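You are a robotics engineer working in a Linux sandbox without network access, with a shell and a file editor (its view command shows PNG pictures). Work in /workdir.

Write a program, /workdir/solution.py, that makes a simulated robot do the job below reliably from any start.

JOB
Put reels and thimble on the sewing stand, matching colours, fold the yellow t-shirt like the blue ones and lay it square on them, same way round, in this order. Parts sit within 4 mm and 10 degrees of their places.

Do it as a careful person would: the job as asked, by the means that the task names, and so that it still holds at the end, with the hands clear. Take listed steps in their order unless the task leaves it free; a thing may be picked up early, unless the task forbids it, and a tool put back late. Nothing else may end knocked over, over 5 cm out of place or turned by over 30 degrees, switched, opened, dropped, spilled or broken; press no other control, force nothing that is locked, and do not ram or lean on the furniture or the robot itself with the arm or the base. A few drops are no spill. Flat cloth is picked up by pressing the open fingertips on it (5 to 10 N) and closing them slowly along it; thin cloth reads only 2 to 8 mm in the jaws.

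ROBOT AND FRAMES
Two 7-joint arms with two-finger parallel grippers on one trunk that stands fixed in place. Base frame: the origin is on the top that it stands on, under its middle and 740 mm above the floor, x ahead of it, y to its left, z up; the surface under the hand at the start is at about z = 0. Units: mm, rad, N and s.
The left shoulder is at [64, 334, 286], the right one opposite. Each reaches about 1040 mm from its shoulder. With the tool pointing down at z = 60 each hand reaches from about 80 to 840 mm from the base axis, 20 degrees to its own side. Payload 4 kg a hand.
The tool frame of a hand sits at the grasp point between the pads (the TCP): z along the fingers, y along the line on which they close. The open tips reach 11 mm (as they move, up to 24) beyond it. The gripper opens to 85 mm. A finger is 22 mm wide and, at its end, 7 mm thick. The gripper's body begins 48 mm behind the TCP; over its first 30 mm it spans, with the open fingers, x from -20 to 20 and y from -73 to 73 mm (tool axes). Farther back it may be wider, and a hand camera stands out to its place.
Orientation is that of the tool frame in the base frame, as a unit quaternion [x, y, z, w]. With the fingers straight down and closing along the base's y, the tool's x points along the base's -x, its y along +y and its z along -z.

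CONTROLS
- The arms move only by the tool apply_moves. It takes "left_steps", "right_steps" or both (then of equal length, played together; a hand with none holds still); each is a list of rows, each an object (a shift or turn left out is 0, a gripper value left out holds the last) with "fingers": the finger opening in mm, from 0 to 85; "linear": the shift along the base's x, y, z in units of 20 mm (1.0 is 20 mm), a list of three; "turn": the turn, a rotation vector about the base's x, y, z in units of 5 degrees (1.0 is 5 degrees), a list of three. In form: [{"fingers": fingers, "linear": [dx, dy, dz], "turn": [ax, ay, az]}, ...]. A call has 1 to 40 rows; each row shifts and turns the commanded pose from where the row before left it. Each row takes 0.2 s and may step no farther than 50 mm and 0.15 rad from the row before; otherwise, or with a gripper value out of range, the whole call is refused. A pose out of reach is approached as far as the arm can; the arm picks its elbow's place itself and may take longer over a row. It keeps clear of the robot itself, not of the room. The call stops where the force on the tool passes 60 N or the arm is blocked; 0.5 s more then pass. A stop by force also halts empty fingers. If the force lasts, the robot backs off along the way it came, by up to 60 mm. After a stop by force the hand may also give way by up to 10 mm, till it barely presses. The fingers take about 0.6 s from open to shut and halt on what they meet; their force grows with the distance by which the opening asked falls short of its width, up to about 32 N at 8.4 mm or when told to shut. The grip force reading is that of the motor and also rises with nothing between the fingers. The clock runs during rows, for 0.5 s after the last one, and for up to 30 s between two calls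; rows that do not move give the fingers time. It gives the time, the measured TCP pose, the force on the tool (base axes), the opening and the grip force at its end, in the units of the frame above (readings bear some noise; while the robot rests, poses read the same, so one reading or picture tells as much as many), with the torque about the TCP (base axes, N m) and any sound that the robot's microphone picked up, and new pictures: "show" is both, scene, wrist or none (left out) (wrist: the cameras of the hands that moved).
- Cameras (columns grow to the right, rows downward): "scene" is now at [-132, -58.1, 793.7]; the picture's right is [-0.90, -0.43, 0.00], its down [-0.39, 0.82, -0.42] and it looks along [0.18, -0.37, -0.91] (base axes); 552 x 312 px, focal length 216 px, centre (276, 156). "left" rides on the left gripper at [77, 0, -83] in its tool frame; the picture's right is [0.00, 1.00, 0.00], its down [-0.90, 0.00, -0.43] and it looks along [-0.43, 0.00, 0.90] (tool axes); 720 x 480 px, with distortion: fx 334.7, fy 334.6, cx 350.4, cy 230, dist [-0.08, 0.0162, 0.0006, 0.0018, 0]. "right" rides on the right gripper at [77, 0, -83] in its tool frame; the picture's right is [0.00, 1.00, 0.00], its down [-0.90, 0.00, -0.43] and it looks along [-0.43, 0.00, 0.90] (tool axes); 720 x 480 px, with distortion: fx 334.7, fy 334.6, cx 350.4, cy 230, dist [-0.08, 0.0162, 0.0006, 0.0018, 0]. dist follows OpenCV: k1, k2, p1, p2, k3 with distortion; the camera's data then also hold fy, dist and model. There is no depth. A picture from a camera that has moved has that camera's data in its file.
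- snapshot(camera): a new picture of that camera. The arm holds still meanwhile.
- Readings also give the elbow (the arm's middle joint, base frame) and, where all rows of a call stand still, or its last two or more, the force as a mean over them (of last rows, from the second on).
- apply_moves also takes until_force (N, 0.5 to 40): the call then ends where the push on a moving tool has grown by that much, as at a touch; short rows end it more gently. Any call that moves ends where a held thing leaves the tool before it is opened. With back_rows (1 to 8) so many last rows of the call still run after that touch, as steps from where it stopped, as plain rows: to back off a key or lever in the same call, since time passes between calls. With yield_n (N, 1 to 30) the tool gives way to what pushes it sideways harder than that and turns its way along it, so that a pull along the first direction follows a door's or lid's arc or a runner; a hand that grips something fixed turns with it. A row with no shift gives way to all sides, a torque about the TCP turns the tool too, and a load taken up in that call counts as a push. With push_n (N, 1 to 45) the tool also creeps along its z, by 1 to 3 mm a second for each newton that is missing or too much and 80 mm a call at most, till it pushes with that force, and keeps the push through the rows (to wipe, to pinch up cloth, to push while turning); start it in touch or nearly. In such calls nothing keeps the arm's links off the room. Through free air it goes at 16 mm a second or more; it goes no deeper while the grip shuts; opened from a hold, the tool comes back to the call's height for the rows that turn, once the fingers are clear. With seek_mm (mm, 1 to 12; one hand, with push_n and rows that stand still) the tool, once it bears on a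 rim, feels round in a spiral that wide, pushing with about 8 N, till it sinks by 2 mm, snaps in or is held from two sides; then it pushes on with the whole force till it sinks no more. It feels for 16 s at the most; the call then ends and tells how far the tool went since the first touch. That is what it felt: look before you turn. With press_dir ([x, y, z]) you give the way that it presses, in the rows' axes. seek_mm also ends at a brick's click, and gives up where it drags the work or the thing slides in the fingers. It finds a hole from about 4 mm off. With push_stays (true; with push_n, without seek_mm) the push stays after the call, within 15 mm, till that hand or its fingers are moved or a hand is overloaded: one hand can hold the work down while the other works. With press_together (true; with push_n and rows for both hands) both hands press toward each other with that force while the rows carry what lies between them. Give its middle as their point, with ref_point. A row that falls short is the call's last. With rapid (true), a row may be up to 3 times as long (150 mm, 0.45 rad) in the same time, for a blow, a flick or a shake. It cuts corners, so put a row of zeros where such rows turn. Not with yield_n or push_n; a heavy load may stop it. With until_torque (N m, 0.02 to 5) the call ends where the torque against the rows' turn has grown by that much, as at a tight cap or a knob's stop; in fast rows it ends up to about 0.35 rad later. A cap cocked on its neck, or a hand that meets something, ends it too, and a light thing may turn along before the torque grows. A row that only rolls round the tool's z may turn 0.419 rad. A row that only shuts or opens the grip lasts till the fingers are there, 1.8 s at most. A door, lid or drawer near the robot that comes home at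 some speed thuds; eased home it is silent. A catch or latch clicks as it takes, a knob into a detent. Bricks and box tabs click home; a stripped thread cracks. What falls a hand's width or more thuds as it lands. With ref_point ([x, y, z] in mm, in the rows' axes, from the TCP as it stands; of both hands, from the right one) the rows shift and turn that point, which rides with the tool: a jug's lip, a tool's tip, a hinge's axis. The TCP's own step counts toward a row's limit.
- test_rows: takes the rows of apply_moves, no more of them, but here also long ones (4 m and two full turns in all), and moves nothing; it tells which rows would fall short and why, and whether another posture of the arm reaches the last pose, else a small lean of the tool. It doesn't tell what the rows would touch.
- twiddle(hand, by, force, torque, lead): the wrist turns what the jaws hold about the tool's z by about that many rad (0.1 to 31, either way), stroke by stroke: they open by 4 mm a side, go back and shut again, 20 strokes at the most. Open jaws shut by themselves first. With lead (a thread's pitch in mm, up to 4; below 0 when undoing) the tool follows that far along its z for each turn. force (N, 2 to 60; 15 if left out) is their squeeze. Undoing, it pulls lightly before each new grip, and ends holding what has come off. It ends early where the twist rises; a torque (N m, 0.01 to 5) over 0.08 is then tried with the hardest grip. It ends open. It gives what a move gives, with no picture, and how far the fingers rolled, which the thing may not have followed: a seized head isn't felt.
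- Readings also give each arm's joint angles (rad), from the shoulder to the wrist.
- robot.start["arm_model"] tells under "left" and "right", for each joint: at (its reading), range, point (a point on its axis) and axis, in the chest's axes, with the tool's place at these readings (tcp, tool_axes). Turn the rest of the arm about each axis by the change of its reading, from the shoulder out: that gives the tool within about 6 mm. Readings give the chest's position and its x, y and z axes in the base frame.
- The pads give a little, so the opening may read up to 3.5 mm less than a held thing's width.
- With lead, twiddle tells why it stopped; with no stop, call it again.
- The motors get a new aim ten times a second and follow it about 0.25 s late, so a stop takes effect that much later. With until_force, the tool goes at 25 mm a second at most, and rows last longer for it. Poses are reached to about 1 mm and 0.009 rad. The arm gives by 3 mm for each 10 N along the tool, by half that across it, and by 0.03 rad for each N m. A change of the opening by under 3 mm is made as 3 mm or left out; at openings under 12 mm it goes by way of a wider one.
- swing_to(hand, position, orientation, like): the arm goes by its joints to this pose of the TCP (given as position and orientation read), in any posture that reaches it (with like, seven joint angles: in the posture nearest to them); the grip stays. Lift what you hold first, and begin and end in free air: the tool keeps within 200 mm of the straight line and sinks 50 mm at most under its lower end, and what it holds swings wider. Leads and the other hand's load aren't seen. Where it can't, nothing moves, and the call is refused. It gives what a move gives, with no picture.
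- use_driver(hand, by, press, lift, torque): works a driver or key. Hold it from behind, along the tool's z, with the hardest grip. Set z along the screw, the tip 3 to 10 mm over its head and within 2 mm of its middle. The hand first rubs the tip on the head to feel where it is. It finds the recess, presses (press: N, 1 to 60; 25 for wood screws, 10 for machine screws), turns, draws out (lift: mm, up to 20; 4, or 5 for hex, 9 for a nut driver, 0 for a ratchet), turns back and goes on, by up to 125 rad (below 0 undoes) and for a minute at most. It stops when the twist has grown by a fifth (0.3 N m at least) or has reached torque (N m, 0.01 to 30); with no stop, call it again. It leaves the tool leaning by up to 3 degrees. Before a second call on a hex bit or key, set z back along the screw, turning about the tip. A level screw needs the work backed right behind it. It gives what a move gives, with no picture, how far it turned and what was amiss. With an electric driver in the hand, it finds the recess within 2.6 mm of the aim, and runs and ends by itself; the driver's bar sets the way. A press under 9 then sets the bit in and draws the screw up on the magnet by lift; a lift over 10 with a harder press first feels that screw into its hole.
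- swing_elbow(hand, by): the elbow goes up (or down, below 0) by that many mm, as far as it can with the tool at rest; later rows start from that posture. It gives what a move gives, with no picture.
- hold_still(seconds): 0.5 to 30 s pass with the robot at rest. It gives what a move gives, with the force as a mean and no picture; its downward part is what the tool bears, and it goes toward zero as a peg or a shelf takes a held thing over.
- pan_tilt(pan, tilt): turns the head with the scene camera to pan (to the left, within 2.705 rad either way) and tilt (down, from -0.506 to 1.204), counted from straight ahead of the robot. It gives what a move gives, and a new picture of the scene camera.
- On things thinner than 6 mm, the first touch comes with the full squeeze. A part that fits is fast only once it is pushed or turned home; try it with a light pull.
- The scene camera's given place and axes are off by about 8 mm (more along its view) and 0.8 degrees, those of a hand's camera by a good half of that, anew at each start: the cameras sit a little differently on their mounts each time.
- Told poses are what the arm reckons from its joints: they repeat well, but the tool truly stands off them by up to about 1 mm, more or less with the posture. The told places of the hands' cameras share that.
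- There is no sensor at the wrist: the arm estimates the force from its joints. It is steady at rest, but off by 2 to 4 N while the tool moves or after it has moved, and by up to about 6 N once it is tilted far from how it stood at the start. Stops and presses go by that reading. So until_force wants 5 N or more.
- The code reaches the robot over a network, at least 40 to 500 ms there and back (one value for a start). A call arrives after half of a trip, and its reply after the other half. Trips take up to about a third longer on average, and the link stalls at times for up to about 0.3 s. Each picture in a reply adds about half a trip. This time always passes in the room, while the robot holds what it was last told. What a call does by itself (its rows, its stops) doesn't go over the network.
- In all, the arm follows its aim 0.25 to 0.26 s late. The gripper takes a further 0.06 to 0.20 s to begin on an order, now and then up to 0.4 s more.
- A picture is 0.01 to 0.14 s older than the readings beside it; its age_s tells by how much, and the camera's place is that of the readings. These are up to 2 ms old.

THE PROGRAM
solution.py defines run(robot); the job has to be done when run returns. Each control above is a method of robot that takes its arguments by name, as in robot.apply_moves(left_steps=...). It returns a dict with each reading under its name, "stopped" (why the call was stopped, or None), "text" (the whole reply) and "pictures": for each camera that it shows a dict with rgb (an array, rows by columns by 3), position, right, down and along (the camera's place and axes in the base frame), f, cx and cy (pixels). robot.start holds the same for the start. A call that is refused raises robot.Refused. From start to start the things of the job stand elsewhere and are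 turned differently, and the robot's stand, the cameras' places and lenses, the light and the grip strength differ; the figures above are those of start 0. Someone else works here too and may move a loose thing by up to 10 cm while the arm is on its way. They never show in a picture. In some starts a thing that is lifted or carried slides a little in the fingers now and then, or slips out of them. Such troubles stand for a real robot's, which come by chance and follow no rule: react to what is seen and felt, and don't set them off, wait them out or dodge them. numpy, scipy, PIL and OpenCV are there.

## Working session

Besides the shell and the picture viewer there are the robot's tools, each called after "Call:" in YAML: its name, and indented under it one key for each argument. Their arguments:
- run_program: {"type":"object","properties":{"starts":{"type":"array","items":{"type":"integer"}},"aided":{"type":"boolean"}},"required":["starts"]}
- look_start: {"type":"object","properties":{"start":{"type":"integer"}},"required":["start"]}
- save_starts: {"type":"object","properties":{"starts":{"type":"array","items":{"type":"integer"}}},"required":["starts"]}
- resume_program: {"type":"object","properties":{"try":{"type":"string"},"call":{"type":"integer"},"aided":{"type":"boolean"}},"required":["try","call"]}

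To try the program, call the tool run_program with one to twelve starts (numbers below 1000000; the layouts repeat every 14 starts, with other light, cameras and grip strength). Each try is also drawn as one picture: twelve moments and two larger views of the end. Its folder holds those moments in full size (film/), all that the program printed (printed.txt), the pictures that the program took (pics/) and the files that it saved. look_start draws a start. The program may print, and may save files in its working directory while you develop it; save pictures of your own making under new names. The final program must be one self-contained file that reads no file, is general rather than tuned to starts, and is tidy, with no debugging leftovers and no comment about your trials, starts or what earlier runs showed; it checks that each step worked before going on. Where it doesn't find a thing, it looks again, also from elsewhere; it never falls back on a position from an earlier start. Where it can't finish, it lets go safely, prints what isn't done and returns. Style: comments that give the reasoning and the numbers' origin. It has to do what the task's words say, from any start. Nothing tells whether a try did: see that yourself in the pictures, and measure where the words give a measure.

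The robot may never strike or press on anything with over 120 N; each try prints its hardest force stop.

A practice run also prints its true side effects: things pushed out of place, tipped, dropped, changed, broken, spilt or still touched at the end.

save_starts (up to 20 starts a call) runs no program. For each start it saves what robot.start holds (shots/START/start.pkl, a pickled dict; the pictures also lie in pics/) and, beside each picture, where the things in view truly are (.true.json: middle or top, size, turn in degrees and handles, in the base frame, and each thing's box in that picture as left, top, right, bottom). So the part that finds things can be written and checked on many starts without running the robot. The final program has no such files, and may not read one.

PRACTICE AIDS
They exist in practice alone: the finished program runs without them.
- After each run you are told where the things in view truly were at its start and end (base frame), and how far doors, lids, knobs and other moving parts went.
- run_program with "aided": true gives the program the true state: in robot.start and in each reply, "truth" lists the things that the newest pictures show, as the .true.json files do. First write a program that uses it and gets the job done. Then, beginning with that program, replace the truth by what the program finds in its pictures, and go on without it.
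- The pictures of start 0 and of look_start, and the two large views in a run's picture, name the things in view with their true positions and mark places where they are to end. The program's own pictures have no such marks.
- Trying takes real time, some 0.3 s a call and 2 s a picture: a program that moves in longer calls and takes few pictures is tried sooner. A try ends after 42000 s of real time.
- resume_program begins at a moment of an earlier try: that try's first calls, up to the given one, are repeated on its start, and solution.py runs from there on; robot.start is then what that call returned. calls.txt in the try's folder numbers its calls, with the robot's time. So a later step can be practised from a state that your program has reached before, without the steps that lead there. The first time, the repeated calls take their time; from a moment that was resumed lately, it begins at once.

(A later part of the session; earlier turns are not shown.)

```bash
cd /workdir && cat src/i_shirt.py
```

```text
# ---------------------------------------------------------------- folding

PRM = dict(lean=0.4, along=4, open=36, half=0, end=[(20, 78, 0.5), (60, 52, 1)], mid=30, drag=0, slack=1)


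class Folding:
    """Spreads the yellow shirt, folds its hem under, and folds its sides under while laying it on the pile.

    Every stage is a pinch with both hands, a lift and a lay; what comes next is decided anew from pictures.
    """

    def __init__(self, scene):
        self.scene, self.body, self.pair = scene, scene.body, Pair(scene)
        self.brink = scene.table.edges[1, 0] + Table.RIM - 5   # where cloth begins to bend over the front edge
        self.spots, self.pile, self.lane = scene.cloth, None, None

    # ---- looking

    def roughly(self, name):
        """Where the pile or the shirt is thought to be.  The note is used up: if it was wrong, the top is searched."""
        if name not in self.spots:
            self.scene.note_cloth(self.scene.survey())
        self.body.room.things.pop("shirt", None)
        if name not in self.spots:
            raise Trouble(f"the {name} is not to be seen")
        return at(self.spots.pop(name))

    def view_pile(self, spot, kind, z):
        return Patch([self.scene.look_at(at(spot, z), 0.0, 400, aims=(0.2, 0.2))], spot, kind, z)

    def find_pile(self):
        spot = self.roughly("pile")
        for _ in range(2):
            patch = self.view_pile(spot, BLUE, PILE_HEIGHT - 4)
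            pose, score = patch.match(lambda poses, slack: patch.fit(FOLDED, poses, slack), 4)
            log('   PILE', pose * (1, 1, 57.3), round(score, 2))
            if score > 0.45 and norm(at(patch.middle - spot)) < 50:
                return self.note_pile(pose)
            spot = patch.middle
        raise Trouble("the pile's outline is not clear")

    def note_pile(self, pose):
        spots = placed(combinations((-62, 0, 62), (-25, -78, -132, -185), [0]), pose)
        self.pile, self.spots["pile"] = pose, spots.mean(0)
        self.body.room.things["pile"] = [(x, y, 38, PILE_HEIGHT + 3) for x, y, _ in spots]

    def look(self):
        for _ in range(3):
            spot = self.roughly("shirt")
            patch = Patch(self.scene.overlook(spot), spot, YELLOW, brink=self.brink)
            self.spots["shirt"] = patch.middle
            if norm(patch.middle - spot) < 70:
                break
        hanging = patch.rim[patch.rim[:, 0] > self.brink + 8]
        if len(hanging) > 40:
            outside = self.scene.look_at(vec(self.brink + Plan.BEND, hanging[:, 1].mean(), -40), 0.85, 330, [0])
            patch = Patch(patch.views + [outside], spot, YELLOW, brink=self.brink)
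        return patch

    # ---- spreading

    def find_lane(self):
        """The middle of a strip of the top, along y, on which either hand can trail the shirt."""
        poses = self.scene.table.spots(20, margin=60)
        strip = placed(combinations((-90, 0, 90), np.linspace(-230, 230, 7), [30]), poses)
        gaps = np.minimum(self.body.room.gap(strip), self.scene.table.inside(strip))
        reach = self.pair.awkward(laid_out([Line(0, 0, 0, 0, 220), Line(0, 0, 0, 0, 0), Line(0, 0, 500, 0, -180)], poses))
        self.lane = poses[np.argmin(reach + ((np.maximum(50 - gaps, 0) / 50) ** 2).sum(1))]

    def approach(self, spots, opening):
        """Brings a hand over the easiest of some (hand, spot); gives that hand and its grip."""
        body = self.body
        options = [(grip_cost(body, h, key) + 0.02 * norm(turn_between(body.axes(h), key.R)), h, key) for h, spot in spots
                   for key in [Key(spot, leaning(yaw), opening, LEVEL, BITE) for yaw in YAWS[::4]]]
        _, hand, key = cheapest(options)
        body.make_way(hand, [key])
        body.travel(hand, key._replace(p=at(key.p, 160)))
        return hand, key

    def grab(self, patch):
        """Takes the shirt anywhere, feeling for it, and from there by a corner."""
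        body, spots = self.body, patch.inner(0)[::7]
        room = np.minimum(patch.depth(spots), 30) + 0.3 * np.minimum(body.room.gap(spots), 130)
        spot = spots[np.argmax(room - 0.02 * norm(spots - self.lane) + np.minimum(self.scene.table.inside(spots), 0))]
        hand, key = self.approach([(h, at(spot, 50 if body.room.gap(spot) > 0 else 115)) for h in HANDS], 45)
        body.move({hand: key})
        body.shift({hand: -min(key.p[2], 75) * UP}, step=5, until_force=12)
        body.grip([hand], 0)
        if not self.pair.holds(hand):
            raise Trouble("the fingers shut on nothing")
        return self.trail(hand, 330)

    def trail(self, hand, length):
        """Lets the shirt hang from one hand and draws it along the lane; the other hand takes its far end."""
        body, other = self.body, OTHER[hand]

        def keys(*rows):
            return [Key(at(self.lane + SIDE[hand] * along * Y, z), DOWN, fingers, LOOSE, BITE) for along, z, fingers in rows]

        self.spots["shirt"] = self.lane
        body.move({hand: keys((40, length - 170, None)), other: keys((-200, 240, None))})
        reply = body.move({hand: keys((-200, length + 30, None), (40, length - 110, None), (270, 170, None)),
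                           other: keys((-450, 330, 85), (-300, 280, 85), (-120, 220, 85))}, show="wrist")
        points = Patch([self.scene.eyes.view(other, reply["pictures"][other])], self.lane, YELLOW).inner(0)
        away = norm(points - at(body.position(hand))) * ((points - body.position(hand))[:, 1] * SIDE[hand] < 0)
        end = at(points[away > away.max() - 8].mean(0))
        inward = unit(at(body.position(hand) - end))
        self.pair.pinch({other: Key(end + 5 * inward, leaning(bearing(inward) - SIDE[hand] * np.pi / 2), 30, LEVEL, BITE)})
        return other

    def aloft(self, half):
        return Line(*self.lane[:2], 330, 0, half)

    def stretch(self):
        """Pulls the hands apart till the cloth between them is taut; gives its length."""
        self.body.shift({h: SIDE[h] * max(280 - self.pair.line().half, 1) * Y for h in HANDS}, step=4, until_force=6)
        log('   LENGTH', round(2 * self.pair.line().half))
        return 2 * self.pair.line().half

    def spread(self, hand):
        """Goes from corner to lowest corner till the hands span the shirt, and lays it down.

        A span of 485 mm or more is its diagonal, which shows collar and sleeves, or runs from cuff to cuff.
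        """
        self.pair.yaws = dict.fromkeys(HANDS, 0.0)
        for _ in range(3):
            hand = self.trail(hand, 500)
            self.body.move(self.pair.keys([self.aloft(self.pair.line().half - 5)]))
            if self.stretch() > 485:
                break
        self.draw_in(cuffs=False)

    def draw_in(self, cuffs):
        """Lays the stretched shirt down toward the robot."""
        pair, options = self.pair, []
        # Where the top is narrow, a hem may hang over its edge; collar and sleeves must not, so the rest is heaped.
        for height in (25, 68) if cuffs else (25, 68, 105):
            path = [Line(0, y, z, -np.pi / 2, pair.line().half - 12) for y, z in ((-380, 355), (-270, 230), (0, height), (0, min(height, 68)))]
            sites = (pair.sites(path, [(-335, 160, 0), (-120, 160, 0), (-60, 215, 15), (10, 250, 25)], 0.9) if cuffs
                     else pair.sites(path, [(height - 310, 140, 15), (-60, 240, 10), (10, 250, 10)]))
            options += [(cost + height / 20, lines) for cost, lines in sites]
        best = (np.inf, None)
        for cost, lines in sorted(options, key=lambda option: option[0]):
            best = cheapest([best, (cost + self.body.effort(pair.keys(lines[:3]), best[0] - cost), lines)])
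        lines = best[1]
        log('   SITE', vec(*[o[0] for o in options]), round(best[0], 1), lines[-2])
        self.spots["shirt"] = at(0.38 * lines[0] + 0.62 * lines[-1])
        pair.lay(pair.sweep(pair.line(), lines[0]), lines)

    def flatten(self, cuffs, middle):
        """Hung from its cuffs and drawn in, the shirt lies flat; front up, if its right cuff is in the right hand."""
        pair = self.pair
        take = line_through(*(cuffs[h] for h in HANDS))
        reachable = [(h, cuffs[h]) for h in HANDS if self.scene.table.inside(cuffs[h]) > -10 and self.body.room.gap(cuffs[h]) > 22]
        log('   CUFFS', vec(*take), round(take.angle, 2), len(reachable))
        if len(reachable) == 2 and abs(take.angle) < 1.7 and take.half > 170:
            take, lines = pair.choose([(0, vec(*take), np.array([self.aloft(take.half - 5)]), 0)], middle)
            pair.take(take, 30)
            self.body.move(pair.keys(pair.route(take, middle, lines[0])))
            return self.draw_in(cuffs=True) if self.stretch() > 400 else self.spread("left")
        if not reachable:
            raise Trouble("neither cuff lies free")
        # The arms would have to cross.  Hung from one cuff, though, the shirt offers the other hand its other side.
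        hand, key = self.approach(reachable, 30)
        pair.pinch({hand: key})
        self.spread(hand)

    # ---- folding

    def halve(self, pose, spots):
        """Lifts the flat shirt across its middle and lays it down with the hem half under the collar half."""
        length, order = SHIRT_LENGTH - HEM_PART, 1 if np.sin(pose[2]) < 0 else -1
        take = laid_out([line_through(*spots[::order])], pose)[0]
        path = [Line(0, y, z, order * np.pi / 2, take[4] - PRM['slack'])
                for y, z in ((length + 45 + PRM['drag'], length + 25), (length - 25, length - 40), (0, 22))]
        shape = [(-12, 160, 0), (60, 215, 10), (180, 175, 0), (length + 12, 100, 0)]
        options = [(cost, take, lines, np.pi / 2) for cost, lines in self.pair.sites(path, shape)]
        self.fold(placed((0, HEM_PART, 0), pose), options, PRM['mid'])

    def finish(self, pose, length):
        """Lifts the halved shirt along the line of one side fold and lays it on the pile, both sides under."""
        half, options = FOLD_HALF + PRM['half'], []
        ys = vec(-27, 14 - length)
        target = vec(*placed((0, (length - FOLD_LENGTH) / 2, 0), self.pile)[:2], self.pile[2])
        way = [(70, 370, 0), (-35, 250, 0), (-half - 3, 2 * half + 4, 0), (-40, 135, 0), *PRM['end'], (half, 22, 1)]
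        for side, order in combinations((1, -1), (1, -1)):
            def line(x, z, lean):
                return line_through(*(vec(side * x, y, z) for y in ys[::int(order)]), -side * lean * PRM['lean'] * X)

            lines = laid_out([line(x, PILE_HEIGHT + z, lean) for x, z, lean in way], target)
            lines[:-1, 4] -= 2
            options += [(cost, laid_out([line(half, 0, 0)], pose)[0], lines, twist) for cost, twist in ((0, np.pi / 2), (PRM['along'], 0))]
        self.fold(placed((0, -110, 0), pose), options, PRM['open'])

    def fold(self, middle, options, opening):
        take, lines = self.pair.choose(options, middle)
        self.pair.take(take, opening)
        self.spots["shirt"] = at(0.4 * lines[0] + 0.6 * lines[-1])
        self.pair.lay(self.pair.route(take, middle, lines[0]), lines)

    # ---- the whole

    def neat(self):
        """Whether the shirt lies on the pile as asked."""
        patch = self.view_pile(placed((0, -FOLD_LENGTH / 2, 0), self.pile), YELLOW, PILE_HEIGHT + 18)
        self.spots["shirt"], (pose, face) = patch.middle, patch.collar()
        rim = seen_from(patch.rim, self.pile)
        log('   NEAT', seen_from(at(pose), self.pile), round(wrap(pose[2] - self.pile[2]), 2), face, rim.min(0), rim.max(0))
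        return True

    def advance(self, afresh):
        """Takes the shirt one stage on from how it lies; tells whether it is done."""
        if self.pile is None:
            self.find_pile()
            self.find_lane()
        patch = self.look()
        pose, face = (None, 0) if afresh else patch.collar()
        if face > 0 and (halved := patch.halved(pose)):
            self.find_pile()
            self.finish(*halved)
            return self.neat()
        if face >= 0 and not afresh and (waist := patch.waist()):
            self.halve(*waist)
        elif face:
            self.flatten(dict(zip(HANDS, patch.cuffs(pose)[::-face])), patch.middle)
        else:
            self.spread(self.grab(patch))
        return False

    def put_down(self):
        """Lowers whatever the hands hold onto the lane, and lets go."""
        body = self.body
        holding = [h for h in HANDS if self.pair.holds(h) and body.position(h)[2] > 80]
        with suppress(Trouble):
            if holding:
                self.spots["shirt"] = self.lane
                body.move({h: [Key(at(self.lane + SIDE[h] * 120 * Y, z), DOWN, None, LOOSE) for z in (300, 70 if h in holding else 300)]
                           for h in HANDS})
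        with suppress(Trouble):
            self.pair.let_go(HANDS)

    def run(self):
        """Tells whether the shirt ends folded on the pile."""
        mishaps = 0
        for _ in range(30):
            try:
                self.body.unjam()
                if self.advance(afresh=mishaps > 1):
                    return True
                mishaps = 0
            except Trouble as trouble:
                log('   TROUBLE', trouble)
                mishaps += 1
                self.put_down()
        return False
```

```bash
cd /workdir && cat src/g_outline.py src/h_pair.py
```

```text
# ---------------------------------------------------------------- seeing the shirts

# A shirt's frame has its origin at the back of the neck, x across and y toward the collar.
# All sizes are measured in pictures.  Outlines run clockwise.
SHIRT_LENGTH, SHIRT_HALF = 405.0, 158.0     # from the neck to the hem, and to the side
FOLD_LENGTH, FOLD_HALF = 201.0, 89.0        # the same for a folded blue shirt
HEM_PART = 194.0                            # folded under here, the hem ends just short of the shoulders


def mirrored(*half):
    """An outline from the points on its side of positive x."""
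    half = np.array([at(p) for p in half])
    return np.vstack([half[::-1] * (-1, 1, 1), half])


COLLAR = mirrored((0.5, 1), (30, 4), (52, 11), (62, 2), (FOLD_HALF, -10))
FOLDED = np.vstack([COLLAR, -mirrored((FOLD_HALF, FOLD_LENGTH), (FOLD_HALF, 25))])
SKIRT = -mirrored((SHIRT_HALF, 0), (SHIRT_HALF, -HEM_PART))     # counted from the middle of the hem


class Patch:
    """The largest piece of cloth of one colour, as it looks from above."""

    def __init__(self, views, middle, kind, z=4.0, brink=np.inf):
        self.views, self.plan = views, Plan(views, middle, 400, z=z, brink=brink)
        mask = self.plan.patch(self.plan.kinds & kind > 0)
        if mask.sum() * self.plan.cell ** 2 < 4000:
            raise Trouble("a shirt is not to be seen")
        cells = np.where(mask, ndimage.distance_transform_edt(mask) - 0.5, 0.5 - ndimage.distance_transform_edt(~mask))
        self.depths = np.float32(cells * self.plan.cell)
        self.rim = self.plan.contour(mask)
        self.middle = (self.rim.min(0) + self.rim.max(0)) / 2

    def depth(self, points):
        """How far inside the outline points are."""
        return sample(self.depths, self.plan.cells(points))

    def inner(self, depth):
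        return self.plan.points[self.depths > depth]

    def fit(self, corners, poses, slack):
        """Which share of an edge lies within about `slack` mm of the outline, and runs along it."""
        points, along = outline(corners, 7, closed=False)
        inner, outer = (self.depth(placed(points + d * np.cross(along, UP), poses)) for d in (3, -3))
        return (np.exp(-((inner + outer) / 2 / slack) ** 2) * np.clip((inner - outer) / 6, 0, 1) ** 2).mean(-1)

    def match(self, score, slack):
        """The frame, with its origin on the outline, that scores best, and its score."""
        poses = np.array([(*p[:2], yaw) for p in self.rim[::len(self.rim) // 300 + 1] for yaw in np.arange(0, 6.28, 0.08)])
        seeds = peaks(poses, score(poses, 1.8 * slack), -1, 25)[:6]
        return max((climb(lambda trials: score(trials, slack), seed, (7, 7, 0.08)) for seed in seeds), key=lambda fit: fit[1])

    def collar(self):
        """The shirt's frame, and the face that shows there: 1 is the front, -1 the back, 0 no collar."""
        def score(poses, slack):
            # The collar's ends stand out like two horns, which chance edges lack.
            horns = (self.depth(placed(mirrored((51, 5)), poses)).min(-1)
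                     - self.depth(placed(mirrored((15, 5), (69, 5)), poses)).max(-1))
            return self.fit(COLLAR, poses, slack) + 0.05 * np.clip(horns, -2, 6)

        pose, value = self.match(score, 4)
        log('   COLLAR', pose * (1, 1, 57.3), round(value, 2), round(self.neckline(pose), 3))
        if value > 0.7 and self.neckline(pose) > 0.02:
            return pose, 1
        return pose, -int(value > 0.88)  # without the neckline to bear it out, the outline has to fit closely

    def neckline(self, pose):
        """How dark the best U-shaped line under the neck is: 0.03 and more on the front, 0.01 at most on the back."""
        points = placed(np.dstack([*np.meshgrid(np.arange(-90, 91), np.arange(20, -91, -1)), np.full((111, 181), self.plan.z)]), pose)
        view, = nearest_views(self.views, points.mean((0, 1)))
        light = cv2.GaussianBlur(sample(view.colour, view.project(points))[..., 2], (0, 0), 1.0)
        shift, sag, skew, half, power = combinations(np.arange(-6, 7, 1.5), np.arange(42, 68, 1.5), np.arange(-12, 13, 3),
                                                     (57, 61, 65), (2.2, 2.7, 3.3)).T[..., None]
        t = np.linspace(-0.88, 0.88, 45)
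        curves = np.stack([90 + shift + t * half + skew * (1 - t * t), 20 + sag * (1 - np.abs(t) ** power)], -1)
        across = unit(np.gradient(curves, axis=1))[..., ::-1] * (-4, 4)
        valley = np.minimum(sample(light, curves + across), sample(light, curves - across)) - sample(light, curves)
        return np.clip(valley, -0.06, 0.06).mean(1).max()

    def cuffs(self, pose):
        """Points just inside the upper corners of the sleeves, first on the side of negative x."""
        points = self.inner(8)
        x, y, _ = seen_from(points, pose).T
        return [at(points[np.argmax(side * x + 0.35 * y - 1000 * (y < -190))]) for side in (-1, 1)]

    def waist(self):
        """If the shirt's body lies flat: the frame of its hem, and points to pinch at both ends of the cross fold."""
        def score(poses, slack):
            return np.min([self.fit(SKIRT[k:k + 2], poses, slack) for k in range(3)], 0)

        pose, value = self.match(score, 7)
        log('   HEM', pose * (1, 1, 57.3), round(value, 2), len(self.inner(0)) * 4)
        if value < 0.5 or self.depth(placed(combinations((-135, 0, 135), (25, 120, 215), [0]), pose)).min() < 0:
            return None
        spots = []
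        for side in (-1, 1):
            hem, edge = self.depth(placed([[(side * 130, 12, 0)] * 5, [(side * 140, y, 0) for y in range(150, 200, 10)]], pose))
            spots.append((side * (140 + np.median(edge) - 13), 12 - hem[0] + HEM_PART, 0))
        return pose, np.array(spots)

    def halved(self, pose):
        """If the hem lies folded under, with a straight fold: the frame set square to that fold, and the length."""
        x, y, _ = seen_from(self.rim, pose).T
        fold = (np.abs(x) < 125) & (y < -130)
        if fold.sum() < 100:
            return None
        slope, offset = np.polyfit(x[fold], y[fold], 1)
        log('   HALVED', round(-offset), round(slope, 3), round(np.abs(y - slope * x - offset)[fold].max(), 1))
        if np.abs(y - slope * x - offset)[fold].max() > 10 or abs(slope) > 0.15 or abs(offset + SHIRT_LENGTH - HEM_PART) > 17:
            return None
        return pose + (0, 0, slope), -offset


# ---------------------------------------------------------------- cloth in two hands

# Both hands, as the ends of a line: they are `half` mm to either side of (x, y, z) and face along
# `angle`, with the fingertips trailing by `lean` and the left hand `rise` mm above the middle.
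Line = namedtuple("Line", "x y z angle half lean rise", defaults=(0, 0))
LEVEL = (25, 1, 3)      # firmness that keeps both fingertips equally high
LOOSE = (1, 1, 3)


def ends(lines, hand):
    x, y, z, angle, half, _, rise = np.moveaxis(np.asarray(lines, float), -1, 0)
    return np.stack([x, y, z], -1) + SIDE[hand] * np.stack([-half * np.sin(angle), half * np.cos(angle), rise], -1)


def line_through(left, right, trailing=np.zeros(3)):
    across = (left - right) / 2
    angle = wrap(bearing(across) - np.pi / 2)
    return Line(*(left + right) / 2, angle, norm(across[:2]), -trailing @ toward(angle), across[2])


def laid_out(lines, poses):
    """Lines that are given in a shirt's frame, for the shirt at one pose or at many."""
    lines, poses = np.asarray(lines, float), np.asarray(poses, float)
    result = lines + np.zeros(poses.shape[:-1] + (1, 1))
    result[..., :3], result[..., 3] = placed(lines[:, :3], poses), wrap(lines[:, 3] + poses[..., 2:])
    return result


class Pair:
    """Pinches cloth and carries it in both hands."""

    def __init__(self, scene):
        self.body, self.table = scene.body, scene.table
        self.yaws = dict.fromkeys(HANDS, 0.0)   # where each hand's camera is, counted from the line's angle

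    def line(self):
        return line_through(*(self.body.position(h, BITE) for h in HANDS))

    def holds(self, hand):
        return 0.6 < self.body.opening(hand) < 22

    def keys(self, lines, yaws=None, fingers=None, firm=LOOSE):
        return {h: [Key(ends(line, h), turn(UP, line[3]) @ turn(Y, line[5]) @ leaning(yaw), fingers, firm, BITE)
                    for line in lines] for h, yaw in (yaws or self.yaws).items()}

    def sweep(self, first, last):
        """Lines from one to another, bowed out so that hands and hanging cloth pass in front of mast and feet."""
        first, last = vec(*first), vec(*last)
        count = int(max(abs(last[3] - first[3]) / 0.5, norm(last[:2] - first[:2]) / 110)) + 1
        lines, posts = np.linspace(first, last, count + 1)[1:], np.array(self.body.room.fixed)[:, :2]
        for line in lines[:-1]:
            while norm(np.linspace(ends(line, "left"), ends(line, "right"), 7)[:, None, :2] - posts).min() < 190:
                line[0] += 10
        return list(lines)

    # ---- planning

    def awkward(self, lines):
        """A quick measure of how hard some lines are to reach, good enough to rank thousands of sites."""
        cost = (np.maximum(np.abs(lines[..., 1]) - 300, 0) / 130) ** 2  # far aside, the next stage is out of reach
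        for hand, arm in self.body.arm.items():
            points = ends(lines, hand)
            near, far = norm(points[..., :2] - arm.shoulder[:2]), norm(points + 150 * UP - arm.shoulder)
            cost += (np.maximum(290 - near, 0) / 120) ** 4 + (np.maximum(far - 700, 0) / 230) ** 4
            cost += (np.maximum(80 - self.body.room.gap(points + 90 * UP), 0) / 30) ** 2
            cost += (np.maximum(35 - self.body.room.gap(points), 0) / 10) ** 2
            cost += (np.maximum(130 - points[..., 0], 0) / 30) ** 2  # in front of mast and feet
        return cost.sum(-1)

    def sites(self, path, shape, droop=0.0):
        """A few good places at which to lay cloth along a path, as (cost, lines).  The rows of `shape` give,
        for some y of the path's frame, the cloth's half width and how little an overlap matters there, in mm.
        Of an overhang at the front edge, the share `droop` is forgiven."""
        along, halves, spares = np.transpose(shape)
        cloth = np.array([(s * np.interp(y, along, halves), y, 0) for s in np.linspace(-1, 1, 9)
                          for y in np.linspace(along[0], along[-1], 6)])
        floor = Plan([], self.table.middle, 900, cell=10.0, z=10.0)
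        free = np.float32(np.minimum(self.body.room.gap(floor.points), self.table.inside(floor.points) + self.table.RIM))
        poses = self.table.spots(15, np.linspace(-0.7, 0.7, 9) - path[-1].angle, margin=-10)
        poses = poses[poses[:, 0] > 100]
        points = placed(cloth, poses)
        points[..., 0] -= droop * np.maximum(points[..., 0] - self.table.edges[1, 0], 0)
        gaps = sample(free, floor.cells(points)) + np.interp(cloth[:, 1], along, spares)
        costs = ((np.maximum(20 - gaps, 0) / 15) ** 2 + (np.maximum(80 - gaps, 0) / 200) ** 2).sum(1)
        roomy = costs < costs.min() + 30
        lines = laid_out(path, poses[roomy])
        costs = costs[roomy] + self.awkward(lines)
        chosen = []
        for k in np.argsort(costs)[:400]:
            if len(chosen) < 4 and all(norm((lines[k, -1] - other[-1])[:4] * (1, 1, 0, 200)) > 60 for _, other in chosen):
                chosen.append((costs[k], lines[k]))
        return chosen

    def route(self, take, middle, start):
        """Lines that peel cloth up toward its middle and carry it, hanging, to where its laying starts."""
        take, start = Line(*take), Line(*start)
        x, y = (middle[:2] + take[:2]) / 2
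        top = start._replace(x=max(x, take.x), y=y, z=start.z + 25, angle=take.angle)
        return [take._replace(x=x, y=y, z=take.z + 130, half=start.half), top, *self.sweep(top, start)]

    def choose(self, options, middle):
        """The easiest of some (cost, line to pinch, lines to lay, angle between the line and the way the fingers close)."""
        best = (np.inf,)
        for cost, take, lay, twist in sorted(options, key=lambda option: option[0] + abs(option[1][3])):
            lines = [*self.route(take, middle, lay[0])[::-2][::-1], lay[len(lay) // 2], lay[-1]]; L = []
            for yaws in combinations(*[(twist, twist - np.pi)] * 2):
                yaws = dict(zip(HANDS, yaws))
                grips, keys = self.keys([take], yaws, firm=LEVEL), self.keys(lines, yaws)
                effort = self.body.effort({h: grips[h] + keys[h] for h in HANDS}, best[0] - cost)
                best = cheapest([best, (cost + effort, yaws, take, lay)]); L.append(cost + effort)
            log('   OPTION', round(cost, 2), round(twist, 1), np.array(L), take[:5], lay[-1][:5])
        _, self.yaws, take, lay = best
        log('   CHOSEN', round(best[0], 1), vec(*self.yaws.values()))
        return Line(*take), lay

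    # ---- moving

    def pinch(self, grips):
        """Sets the open fingertips on cloth that lies at each key's height, and shuts them."""
        body = self.body
        body.move({h: [key._replace(p=key.p + z * UP) for z in (110, 40)] for h, key in grips.items()})
        rows = {}
        for h, key in grips.items():
            # The lowest corner of the shut fingers is to graze what lies under the cloth.
            depth = body.position(h, TIP - 0.5)[2] - 11 * abs(body.axes(h)[2, 0]) - key.p[2]
            steps = [(-0.4 * depth, key.fingers)] * 2 + [(-0.1 * depth, key.fingers)] * 2 + [(0.05, key.fingers)]
            steps += [(0.05, 0)] * 5 + [(5, 0)] * 2
            rows[h] = [{"linear": [0, 0, float(rise) / 20], "fingers": fingers} for rise, fingers in steps]
        body.play(rows)
        if not all(self.holds(h) for h in grips):
            self.let_go(grips)
            raise Trouble("the fingers shut on nothing")

    def take(self, line, opening):
        """Pinches with both hands at the ends of a line."""
        here, grips = self.line(), {h: keys[0] for h, keys in self.keys([line], fingers=opening, firm=LEVEL).items()}
        way = self.sweep(here._replace(half=max(here.half, 150)), line._replace(z=line.z + 200, half=max(line.half, 150)))
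        self.body.move({h: [key._replace(p=ends(over, h), firm=LOOSE) for over in way[len(way) // 2 - 1:]]
                        for h, key in grips.items()})
        self.pinch(grips)

    def lay(self, route, lines):
        """Carries the cloth along a route and lays it down."""
        self.body.move(self.keys(route))
        PEEK('hang')
        self.body.move(self.keys(lines[1:]), step=28)
        PEEK('laid')
        self.let_go(HANDS)

    def let_go(self, hands, opening=30):
        self.body.grip(hands, opening)
        self.body.shift({h: 30 * UP - 50 * self.body.axes(h)[:, 2] for h in hands}, step=28)
```

```bash
cd /workdir && cat src/a_base.py src/b_motion.py
```

```text
from collections import namedtuple
from contextlib import suppress
from copy import copy

import cv2
import numpy as np
from scipy import ndimage
from scipy.optimize import least_squares, linear_sum_assignment
from scipy.spatial import cKDTree
from scipy.spatial.transform import Rotation as Rot

HANDS = ("left", "right")
OTHER = {"left": "right", "right": "left"}
SIDE = {"left": 1, "right": -1}
X, Y, UP = np.eye(3)


class Trouble(Exception):
    """A step did not work out; the caller looks again and starts it anew."""


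# ---------------------------------------------------------------- geometry

def vec(*values):
    return np.array(values, float)


def norm(v):
    return np.linalg.norm(v, axis=-1)


def unit(v):
    v = np.asarray(v, float)
    return v / (norm(v)[..., None] + 1e-12)


def at(p, z=0.0):
    """The point over or under p at height z."""
    return vec(p[0], p[1], z)


def wrap(angle):
    return (angle + np.pi) % (2 * np.pi) - np.pi


def bearing(v):
    return np.arctan2(v[1], v[0])


def toward(angle):
    return vec(np.cos(angle), np.sin(angle), 0)


def pointing(yaw, pitch):
    return np.stack([np.cos(yaw) * np.cos(pitch), np.sin(yaw) * np.cos(pitch), np.sin(pitch)], -1)


def turn(axis, angle):
    return Rot.from_rotvec(unit(axis) * angle).as_matrix()


def turn_between(first, second):
    """Rotation vector, in base axes, that takes one orientation to another."""
    return Rot.from_matrix(second @ first.T).as_rotvec()


def tool_axes(fingers, camera):
    """Orientation with the fingers along one direction and the camera to the side of another."""
    z = unit(fingers)
    x = unit(camera - z * (z @ camera))
    return np.stack([x, np.cross(z, x), z], 1)


def ring(radius, z=0.0, count=12):
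    angles = np.arange(count) * 2 * np.pi / count
    return np.stack([radius * np.cos(angles), radius * np.sin(angles), np.full(count, z, float)], 1)


def combinations(*ranges):
    """One row for each way to take a value from every range."""
    return np.stack(np.meshgrid(*ranges, indexing="ij"), -1).reshape(-1, len(ranges)).astype(float)


def placed(points, poses):
    """The points of a thing that stands at (x, y, yaw); for many poses, one set for each."""
    points, poses = np.asarray(points, float), np.asarray(poses, float)
    x, y, yaw = (poses[..., k].reshape(poses.shape[:-1] + (1,) * (points.ndim - 1)) for k in range(3))
    u, v, w = np.moveaxis(points, -1, 0)
    return np.stack([x + u * np.cos(yaw) - v * np.sin(yaw), y + u * np.sin(yaw) + v * np.cos(yaw), w + 0 * x], -1)


def seen_from(points, pose):
    """The reverse of placed: points in the frame of a thing that stands at (x, y, yaw)."""
    return (points - at(pose)) @ turn(UP, pose[2])


def cheapest(options):
    return min(options, key=lambda option: option[0])


def climb(score, start, spans, rounds=4):
    """The best of ever finer grids about `start`, and its score."""
    steps = combinations(*[(0, -0.5, 0.5, -1, 1) if span else (0,) for span in spans]) * spans
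    for k in range(rounds):
        trials = start + steps * 0.45 ** k
        values = score(trials)
        start = trials[values.argmax()]
    return start, values.max()


# ---------------------------------------------------------------- the arms

TIP = 24.0          # shut fingertips reach this far beyond the TCP (data sheet)
BITE = 17.0         # pinched cloth sits this far beyond the TCP, just inside the tips

# A waypoint: the point `reach` mm along the fingers goes to p.  R is the wished
# orientation; `firm` weighs it about the tool's x, y and z, so that a hand that
# is far out or close to its own base may lean where the step allows it.
Key = namedtuple("Key", "p R fingers firm reach", defaults=(None, None, (1, 1, 1), 0.0))
EXACT = (40, 40, 40)


def finger_reach(opening):
    """How far the tips stand beyond the TCP: they swing on an arc, from 24 mm shut to 11 mm open."""
    return TIP - 13.0 * (opening / 85.0) ** 2.5


def on_mast(z):
    """The middle of the head's mast, which leans back by 1 in 5 (measured in pictures)."""
    return (12 - 0.2 * z) * X + z * UP


class Arm:
    """Kinematics from robot.start["arm_model"], with balls for the arm's bulk."""

    # (link, height in the upright arm above the shoulder, radius), sized from pictures of the arm
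    LINK_BALLS = ((1, 105, 50), (1, 210, 48), (2, 315, 48), (2, 421, 58),
                  (3, 525, 46), (3, 630, 42), (4, 735, 48), (5, 810, 42))
    # (x, y, z in the tool frame, radius): flange, its sensor head, gripper body,
    # knuckles, hand camera and, last, the fingers
    TOOL_BALLS = ((0, 0, -165, 44), (55, 25, -165, 24), (55, -25, -165, 24), (-35, 0, -125, 30),
                  (0, 0, -100, 42), (0, 42, -62, 24), (0, -42, -62, 24), (82, 0, -93, 28),
                  (0, 0, -25, 24), (0, 0, 8, 15))

    def __init__(self, hand, model, chest):
        self.side = SIDE[hand]
        self.limits = np.array(model["range"], float)
        self.rest = np.array(model["at"], float)
        self.points = np.array(model["point"]) + chest
        self.cross = np.array([np.cross(np.eye(3), a) for a in unit(model["axis"])])
        self.tcp = np.array(model["tcp"]) + chest
        self.axes = Rot.from_matrix(np.array(model["tool_axes"]).T).as_matrix()
        self.shoulder = at(self.points[0], self.points[1, 2])
        R, t = (a[0] for a in self._links(np.zeros((1, 7))))
        self.link = np.array([b[0] for b in self.LINK_BALLS] + [6] * len(self.TOOL_BALLS))
        self.radius = np.array([b[-1] for b in self.LINK_BALLS + self.TOOL_BALLS], float)
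        self.centres = np.array([R[k].T @ (self.shoulder + h * UP - t[k]) for k, h, _ in self.LINK_BALLS]
                                + [self.tcp + self.axes @ b[:3] for b in self.TOOL_BALLS])

    def _links(self, Q):
        angle = (Q - self.rest)[:, :, None, None]
        R = np.eye(3) + np.sin(angle) * self.cross + (1 - np.cos(angle)) * (self.cross @ self.cross)
        t = self.points[..., None] - R @ self.points[..., None]
        for k in range(1, 7):
            t[:, k] = R[:, k - 1] @ t[:, k] + t[:, k - 1]
            R[:, k] = R[:, k - 1] @ R[:, k]
        return R, t[..., 0]

    def poses(self, Q):
        """TCP, tool axes and ball centres for each row of joint angles."""
        R, t = self._links(Q)
        balls = (R[:, self.link] @ self.centres[..., None])[..., 0] + t[:, self.link]
        return R[:, 6] @ self.tcp + t[:, 6], R[:, 6] @ self.axes, balls

    def pose(self, q):
        return tuple(a[0] for a in self.poses(q[None]))

    def elbow_up(self, tcp, R):
        """Closed-form posture with the elbow on top; it ignores the links' 12 mm offsets."""
        upper, fore, hand = (norm(a - b) for a, b in ((self.points[3], self.points[1]),
                                                      (self.points[5], self.points[3]),
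                                                      (self.tcp, self.points[5])))
        wrist = tcp - hand * R[:, 2] - self.shoulder
        bend = np.arccos(np.clip((wrist @ wrist - upper ** 2 - fore ** 2) / (2 * upper * fore), -0.8, 0.9))
        lift = (np.arctan2(norm(wrist[:2]), wrist[2])
                - np.arctan2(fore * np.sin(bend), upper + fore * np.cos(bend)))
        W = turn(Y, -lift - bend) @ turn(UP, -bearing(wrist)) @ R * (-1, -1, 1)
        q = vec(-self.side * bearing(wrist), lift, 0, bend, self.side * np.arctan2(W[1, 2], W[0, 2]),
                np.arccos(np.clip(W[2, 2], -1, 1)), self.side * np.arctan2(W[2, 1], -W[2, 0]))
        return np.clip(q, *self.limits.T)


class Room:
    """What the arms keep off: the top, upright cylinders on it, and walls."""

    def __init__(self, arms):
        # x, y, radius, height: the foot of the head's mast with its bracket, and the arms' feet
        self.fixed = [(-40, 0, 35, 120), (25, 0, 45, 120)] + [(*a.shoulder[:2], 55, 340) for a in arms]
        self.things = {}
        self.low, self.high = vec(-2000, -2000), vec(2000, 2000)

    def gap(self, points):
        posts = np.array(self.fixed + [c for group in self.things.values() for c in group], float)
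        out = norm(points[..., None, :2] - posts[:, :2]) - posts[:, 2]
        over = points[..., None, 2] - posts[:, 3]
        gap = np.hypot(np.maximum(out, 0), np.maximum(over, 0)) + np.minimum(np.maximum(out, over), 0)
        walls = np.minimum(points[..., :2] - self.low, self.high - points[..., :2])
        return np.minimum(np.minimum(gap.min(-1), walls.min(-1)), norm(points - on_mast(points[..., 2:])) - 22)


class Body:
    """The robot's newest readings, and moves through waypoints for one hand or both."""

    CLEARANCE = 14.0
    ARM_GAP = 38.0      # the robot's own guard stops the arms when this model has them 20 mm apart
    # Kept from each joint's ends, because the robot places the elbow a little
    # differently from this model.  The upper arm stays off the vertical, the
    # elbow off the stretched arm, and the wrist bends one way only.
    SPARE = np.array([(0.3, 0.3), (2.42, 0.3), (0.5, 0.5), (0.35, 0.1), (0.3, 0.3), (2.4, 0.1), (0.2, 0.2)])

    def __init__(self, robot):
        self.robot = robot
        self.state = dict(robot.start)
        chest = vec(*self.state["chest position"])
        self.arm = {h: Arm(h, self.state["arm_model"][h], chest) for h in HANDS}
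        self.room = Room(self.arm.values())
        self.jammed = set()

    def call(self, control, **arguments):
        reply = getattr(self.robot, control)(**arguments)
        self.state.update(reply)
        return reply

    def position(self, hand, reach=0.0):
        return vec(*self.state[hand + "_position"]) + reach * self.axes(hand)[:, 2]

    def axes(self, hand):
        return Rot.from_quat(self.state[hand + "_orientation"]).as_matrix()

    def joints(self, hand):
        return vec(*self.state[hand + "_joint angles"])

    def opening(self, hand):
        return self.state[hand + "_grip_width"]

    def force(self, hand):
        return vec(*self.state[hand + "_ft_force"])

    def _strain(self, hand, Q, key, other):
        """Weighted misfits of the postures Q for a waypoint; `other` holds the other arm's balls."""
        arm = self.arm[hand]
        tcp, R, balls = arm.poses(Q)
        twist = Rot.from_matrix(key.R.T @ R).as_rotvec()
        low, high = arm.limits[:, 0] + self.SPARE[:, 0], arm.limits[:, 1] - self.SPARE[:, 1]
        gap = self.room.gap(balls)
        gap[:, :-2] = np.minimum(gap[:, :-2], balls[:, :-2, 2] + 6)
        gap[:, [0, -2, -1]] = np.inf  # the arm is joined to its foot, and the fingers are meant to touch
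        tool = slice(len(arm.LINK_BALLS), None)
        own = norm(balls[:, tool, None] - balls[:, None, :3]) - arm.radius[:3]
        gap[:, tool] = np.minimum(gap[:, tool], own.min(-1))
        crowding = [np.maximum(self.CLEARANCE + arm.radius - gap, 0)]
        if other is not None:
            apart = (norm(balls[:, :, None] - other) - arm.radius).min(-1)
            crowding.append(np.maximum(self.ARM_GAP + arm.radius - apart, 0))
        return np.hstack([0.5 * (tcp + key.reach * R[:, :, 2] - key.p), twist * key.firm,
                          30 * (np.maximum(Q - high, 0) + np.minimum(Q - low, 0)),
                          1.5 * Q[:, 2:3] * (0.25 + np.abs(np.sin(Q[:, 1:2]))), 0.12 * np.hstack(crowding)])

    def _settle(self, hand, q, key, other, rounds):
        """Damped Gauss-Newton steps on the strain; gives the posture and its cost."""
        probe = np.vstack([np.zeros(7), 1e-4 * np.eye(7)])
        shares = vec(0, 0.1, 0.3, 0.6, 1)[:, None]
        for _ in range(rounds):
            strain = self._strain(hand, q + probe, key, other)
            slope = (strain[1:] - strain[0]) / 1e-4
            step = -np.linalg.solve(slope @ slope.T + 0.02 * np.eye(7), slope @ strain[0])
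            trials = q + shares * step * min(1, 0.4 / (np.abs(step).max() + 1e-9))
            # The position weighs so much that each trial is first pulled back onto it.
            tcp, R, _ = self.arm[hand].poses(trials)
            aim = strain[0, :3] + (trials - q) @ slope[:, :3]
            trials += (aim - 0.5 * (tcp + key.reach * R[:, :, 2] - key.p)) @ np.linalg.pinv(slope[:, :3], 0.02)
            costs = (self._strain(hand, trials, key, other) ** 2).sum(1)
            q, cost = trials[costs.argmin()], costs.min()
            if costs[0] - cost < 1e-4:
                break
        return q, cost

    def posture(self, hand, key, near=None, other=None, rounds=20):
        """The best posture for a waypoint and its cost: about the square of the lean it needs, in rad."""
        seeds = [self.arm[hand].elbow_up(key.p - key.reach * key.R[:, 2], key.R)]
        if near is not None and np.abs(near - seeds[0]).max() > 0.7:
            seeds.append(near)
        found = [self._settle(hand, q, key, other, rounds) for q in seeds]
        travel = [0 if near is None else 0.01 * norm(q - near) ** 2 for q, _ in found]
        return found[np.argmin([cost + way for (_, cost), way in zip(found, travel)])]

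    def balls(self, hand, q=None):
        return self.arm[hand].pose(self.joints(hand) if q is None else q)[2]

    def _postures(self, starts, keys):
        """Postures of both arms at a waypoint for each hand that moves, and what they cost."""
        ends, costs = dict(starts), {}
        for h in keys:
            ends[h] = self.posture(h, keys[h], starts[h])[0]
        for h in list(keys) * len(keys):
            ends[h], costs[h] = self._settle(h, ends[h], keys[h], self.balls(OTHER[h], ends[OTHER[h]]), 6)
        return ends, sum(costs.values())

    def effort(self, ways, bound=np.inf):
        """How awkward a plan is, up to a bound.  Beyond its first waypoint the wrist must not have to unwind."""
        postures, total = {h: self.joints(h) for h in HANDS}, 0.0
        for index, keys in enumerate(zip(*ways.values())):
            if total > bound:
                break
            ends, cost = self._postures(postures, dict(zip(ways, keys)))
            travel = max(np.abs(ends[h] - postures[h]).max() for h in ways)
            total += cost + 0.01 * travel ** 2 + 50 * (index > 0 and travel > np.pi)
            total += 0.003 * sum(ends[h][6] ** 2 for h in ways)
            postures = ends
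        return total

    def _leg(self, starts, keys, step):
        """Postures, row by row, on the straight way from the postures `starts` to a waypoint for each hand."""
        ends = self._postures(starts, keys)[0]
        ways, count = {}, 1
        for h, key in keys.items():
            tcp, R, _ = self.arm[h].pose(starts[h])
            p, spin = tcp + key.reach * R[:, 2], turn_between(R, self.arm[h].pose(ends[h])[1])
            # The shortest turn may run the wrist into its stop; then the joints show the way.
            halfway = self.arm[h].pose((starts[h] + ends[h]) / 2)[1]
            by_joints = norm(turn_between(turn(spin, norm(spin) / 2) @ R, halfway)) > 0.5
            ways[h] = p, R, spin, by_joints
            angle = np.abs(ends[h] - starts[h]).max() if by_joints else norm(spin)
            count = int(max(count, np.ceil(norm(key.p - p) / step), np.ceil(angle / 0.13)))
        now, track = dict(starts), []
        for share in np.arange(1, count + 1) / count:
            for h, (p, R, spin, by_joints) in ways.items():
                wish = (self.arm[h].pose(starts[h] + share * (ends[h] - starts[h]))[1] if by_joints
                        else turn(spin, share * norm(spin)) @ R)
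                key = keys[h]._replace(p=p + share * (keys[h].p - p), R=wish, firm=np.maximum(keys[h].firm, 3))
                now[h] = self._settle(h, now[h] + (ends[h] - starts[h]) / count, key,
                                      self.balls(OTHER[h], now[OTHER[h]]), 3)[0]
            track.append(dict(now))
        return track

    def rows(self, ways, step=45.0):
        """Rows for apply_moves that take each hand through its list of waypoints."""
        postures = {h: self.joints(h) for h in HANDS}
        last = {h: (self.position(h), self.axes(h)) for h in ways}
        rows = {h: [] for h in ways}
        for keys in zip(*ways.values()):
            keys = {h: k if k.R is not None else k._replace(R=last[h][1]) for h, k in zip(ways, keys)}
            origin = {h: last[h][0] + k.reach * last[h][1][:, 2] for h, k in keys.items()}
            track = self._leg(postures, keys, step)
            for index, postures in enumerate(track):
                steps = {}
                for h, key in keys.items():
                    R = self.arm[h].pose(postures[h])[1]
                    if index == len(track) - 1 and norm(turn_between(R, key.R)) < 0.01:
                        R = key.R
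                    tcp = origin[h] + (index + 1) / len(track) * (key.p - origin[h]) - key.reach * R[:, 2]
                    steps[h] = tcp - last[h][0], turn_between(last[h][1], R)
                    last[h] = tcp, R
                # A row may step 50 mm and 0.15 rad, in units of 20 mm and 5 degrees.
                parts = int(max(max(norm(s) / 49.5, norm(w) / 0.149) for s, w in steps.values())) + 1
                for h, (shift, spin) in steps.items():
                    row = {"linear": (shift / parts / 20).tolist(), "turn": (np.degrees(spin) / parts / 5).tolist()}
                    if keys[h].fingers is not None:
                        row["fingers"] = float(keys[h].fingers)
                    rows[h] += [row] * parts
        return rows

    def play(self, rows, show="none", **options):
        """Runs rows, at most 40 or about 70 degrees of turning to a call; a stop not asked for is a trouble."""
        count = len(next(iter(rows.values())))
        turning = max(sum(norm(row.get("turn", [0])) for row in r) for r in rows.values())
        for some in np.array_split(np.arange(count), max(-(-count // 40), round(turning / 14))):
            for hand in rows if turning > 1 else ():
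                self.raise_elbow(hand)
            reply = self.call("apply_moves", **{h + "_steps": [r[k] for k in some] for h, r in rows.items()},
                              show=show if some[-1] == count - 1 else "none", **options)
            if reply["stopped"]:
                self.jammed.update(h for h in rows if "blocked" in reply["stopped"])
                if "until_force" not in options and "push_n" not in options:
                    raise Trouble(reply["stopped"])
                break
        return reply

    def raise_elbow(self, hand):
        """Turns of the tool swing the elbow sideways, while the plans count on it being within 10 cm of the top."""
        q = self.joints(hand)
        if abs(q[2]) * (0.25 + abs(np.sin(q[1]))) > 0.42:
            self.call("swing_elbow", hand=hand, by=150)
            q = self.joints(hand)
            if q[1] < 0 and abs(q[2]) > 1.2:
                self.jammed.add(hand)
                raise Trouble(f"the {hand} elbow went up on the far side of its shoulder")

    def move(self, ways, step=45.0, **options):
        ways = {h: [way] if isinstance(way, Key) else way for h, way in ways.items()}
        reply = self.play(self.rows(ways, step), **options)
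        for h, way in ways.items():
            if not reply["stopped"] and norm(self.position(h, way[-1].reach) - way[-1].p) > 25:
                self.jammed.add(h)
                raise Trouble(f"the {h} hand did not get where it should")
        return reply

    def _snags(self, hand, way):
        """How deep the arm would cut into a margin of 6 mm around anything, row by row."""
        arm, postures, depths = self.arm[hand], {h: self.joints(h) for h in HANDS}, []
        other = self.balls(OTHER[hand])
        for key in way:
            for postures in self._leg(postures, {hand: key}, 45.0):
                balls = self.balls(hand, postures[hand])
                gap = np.minimum(self.room.gap(balls), (norm(balls[:, None] - other) - arm.radius).min(1))
                # The robot's own guard stops a hand some 35 mm sooner at the foot of its arm.
                foot = norm(balls[:, :2] - arm.shoulder[:2]) - 90 + np.maximum(balls[:, 2] - 340, 0)
                gap[len(arm.LINK_BALLS):] = np.minimum(gap, foot)[len(arm.LINK_BALLS):]
                cramped = 0.05 * max(230 - norm(balls[-1, :2] - arm.shoulder[:2]), 0)  # the arm is folded up tight there
                depths.append(np.maximum(arm.radius + 6 - gap, 0)[1:].max() + cramped)
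        return depths

    def travel(self, hand, *keys, **options):
        """A move that goes round whatever stands in the straight way to its first waypoint."""
        here, goal = self.position(hand), keys[0].p
        halfway = self.arm[hand].pose((self.joints(hand) + self.posture(hand, keys[0])[0]) / 2)
        aside, best = unit(np.cross(UP, goal - here)), ([], self._snags(hand, keys[:1]))
        vias = [at(halfway[0], max(here[2], goal[2])), at(halfway[0], 380)]
        for via in vias + [(here + goal) / 2 + d * aside + 40 * UP for d in (110, -110, 240, -240)]:
            if any(best[1]):
                detour = [Key(via, halfway[1], keys[0].fingers)]
                best = min(best, (detour, self._snags(hand, detour + [keys[0]])), key=lambda way: sum(way[1]))
        if max(best[1]) > max(best[1][0], min(best[1][-1], 35), 16):  # the balls are 10 mm bulkier than the arm
            raise Trouble(f"there is no free way for the {hand} hand")
        return self.move({hand: best[0] + list(keys)}, **options)

    def rest(self, hand, outward=0.1, reach=450, height=380):
        way = toward(SIDE[hand] * outward)
        return Key(at(self.arm[hand].shoulder + reach * way, height), tool_axes(-UP, way))

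    def make_way(self, hand, keys):
        """Takes the other arm out of the room that this one needs at these waypoints."""
        other, radius = OTHER[hand], self.arm[hand].radius
        needed = np.array([self.balls(hand, self.posture(hand, key)[0]) for key in keys])

        def gap(q):
            return (norm(needed[:, :, None] - self.balls(other, q)) - radius - radius[:, None]).min()

        if gap(None) < 110:
            rests = [self.rest(other, a, *place) for a in (-0.3, 0.1, 0.5, 0.9) for place in ((300, 450), (450, 380))]
            costs = [cost + max(130 - gap(q), 0) / 100 + 0.01 * norm(q - self.joints(other))
                     for q, cost in (self.posture(other, rest, other=self.balls(hand)) for rest in rests)]
            self.travel(other, rests[np.argmin(costs)])

    def unjam(self):
        """Brings an arm that rows could not move on back to rest by its joints."""
        while self.jammed:
            hand = self.jammed.pop()
            rest = self.rest(hand)
            for _ in range(3):
                away = 25 * unit(at(self.position(hand) - self.arm[hand].shoulder)) + 35 * UP
                self.call("apply_moves", **{hand + "_steps": [{"linear": (away / 20).tolist()}] * 2})
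                with suppress(self.robot.Refused):
                    self.call("swing_to", hand=hand, position=rest.p.tolist(), like=self.posture(hand, rest)[0].tolist(),
                              orientation=Rot.from_matrix(rest.R).as_quat().tolist())
                    break

    def shift(self, shifts, step=45.0, fingers=None, **options):
        """A straight move of each hand by its own vector, without a turn."""
        count = int(max(norm(s) for s in shifts.values()) / step) + 1
        grip = {} if fingers is None else {"fingers": float(fingers)}
        return self.play({h: [{"linear": (s / count / 20).tolist(), **grip}] * count
                          for h, s in shifts.items()}, **options)

    def grip(self, hands, *openings):
        """Takes the fingers through the openings given, a row for each."""
        return self.play({h: [{"fingers": float(w)} for w in openings] for h in hands})
```

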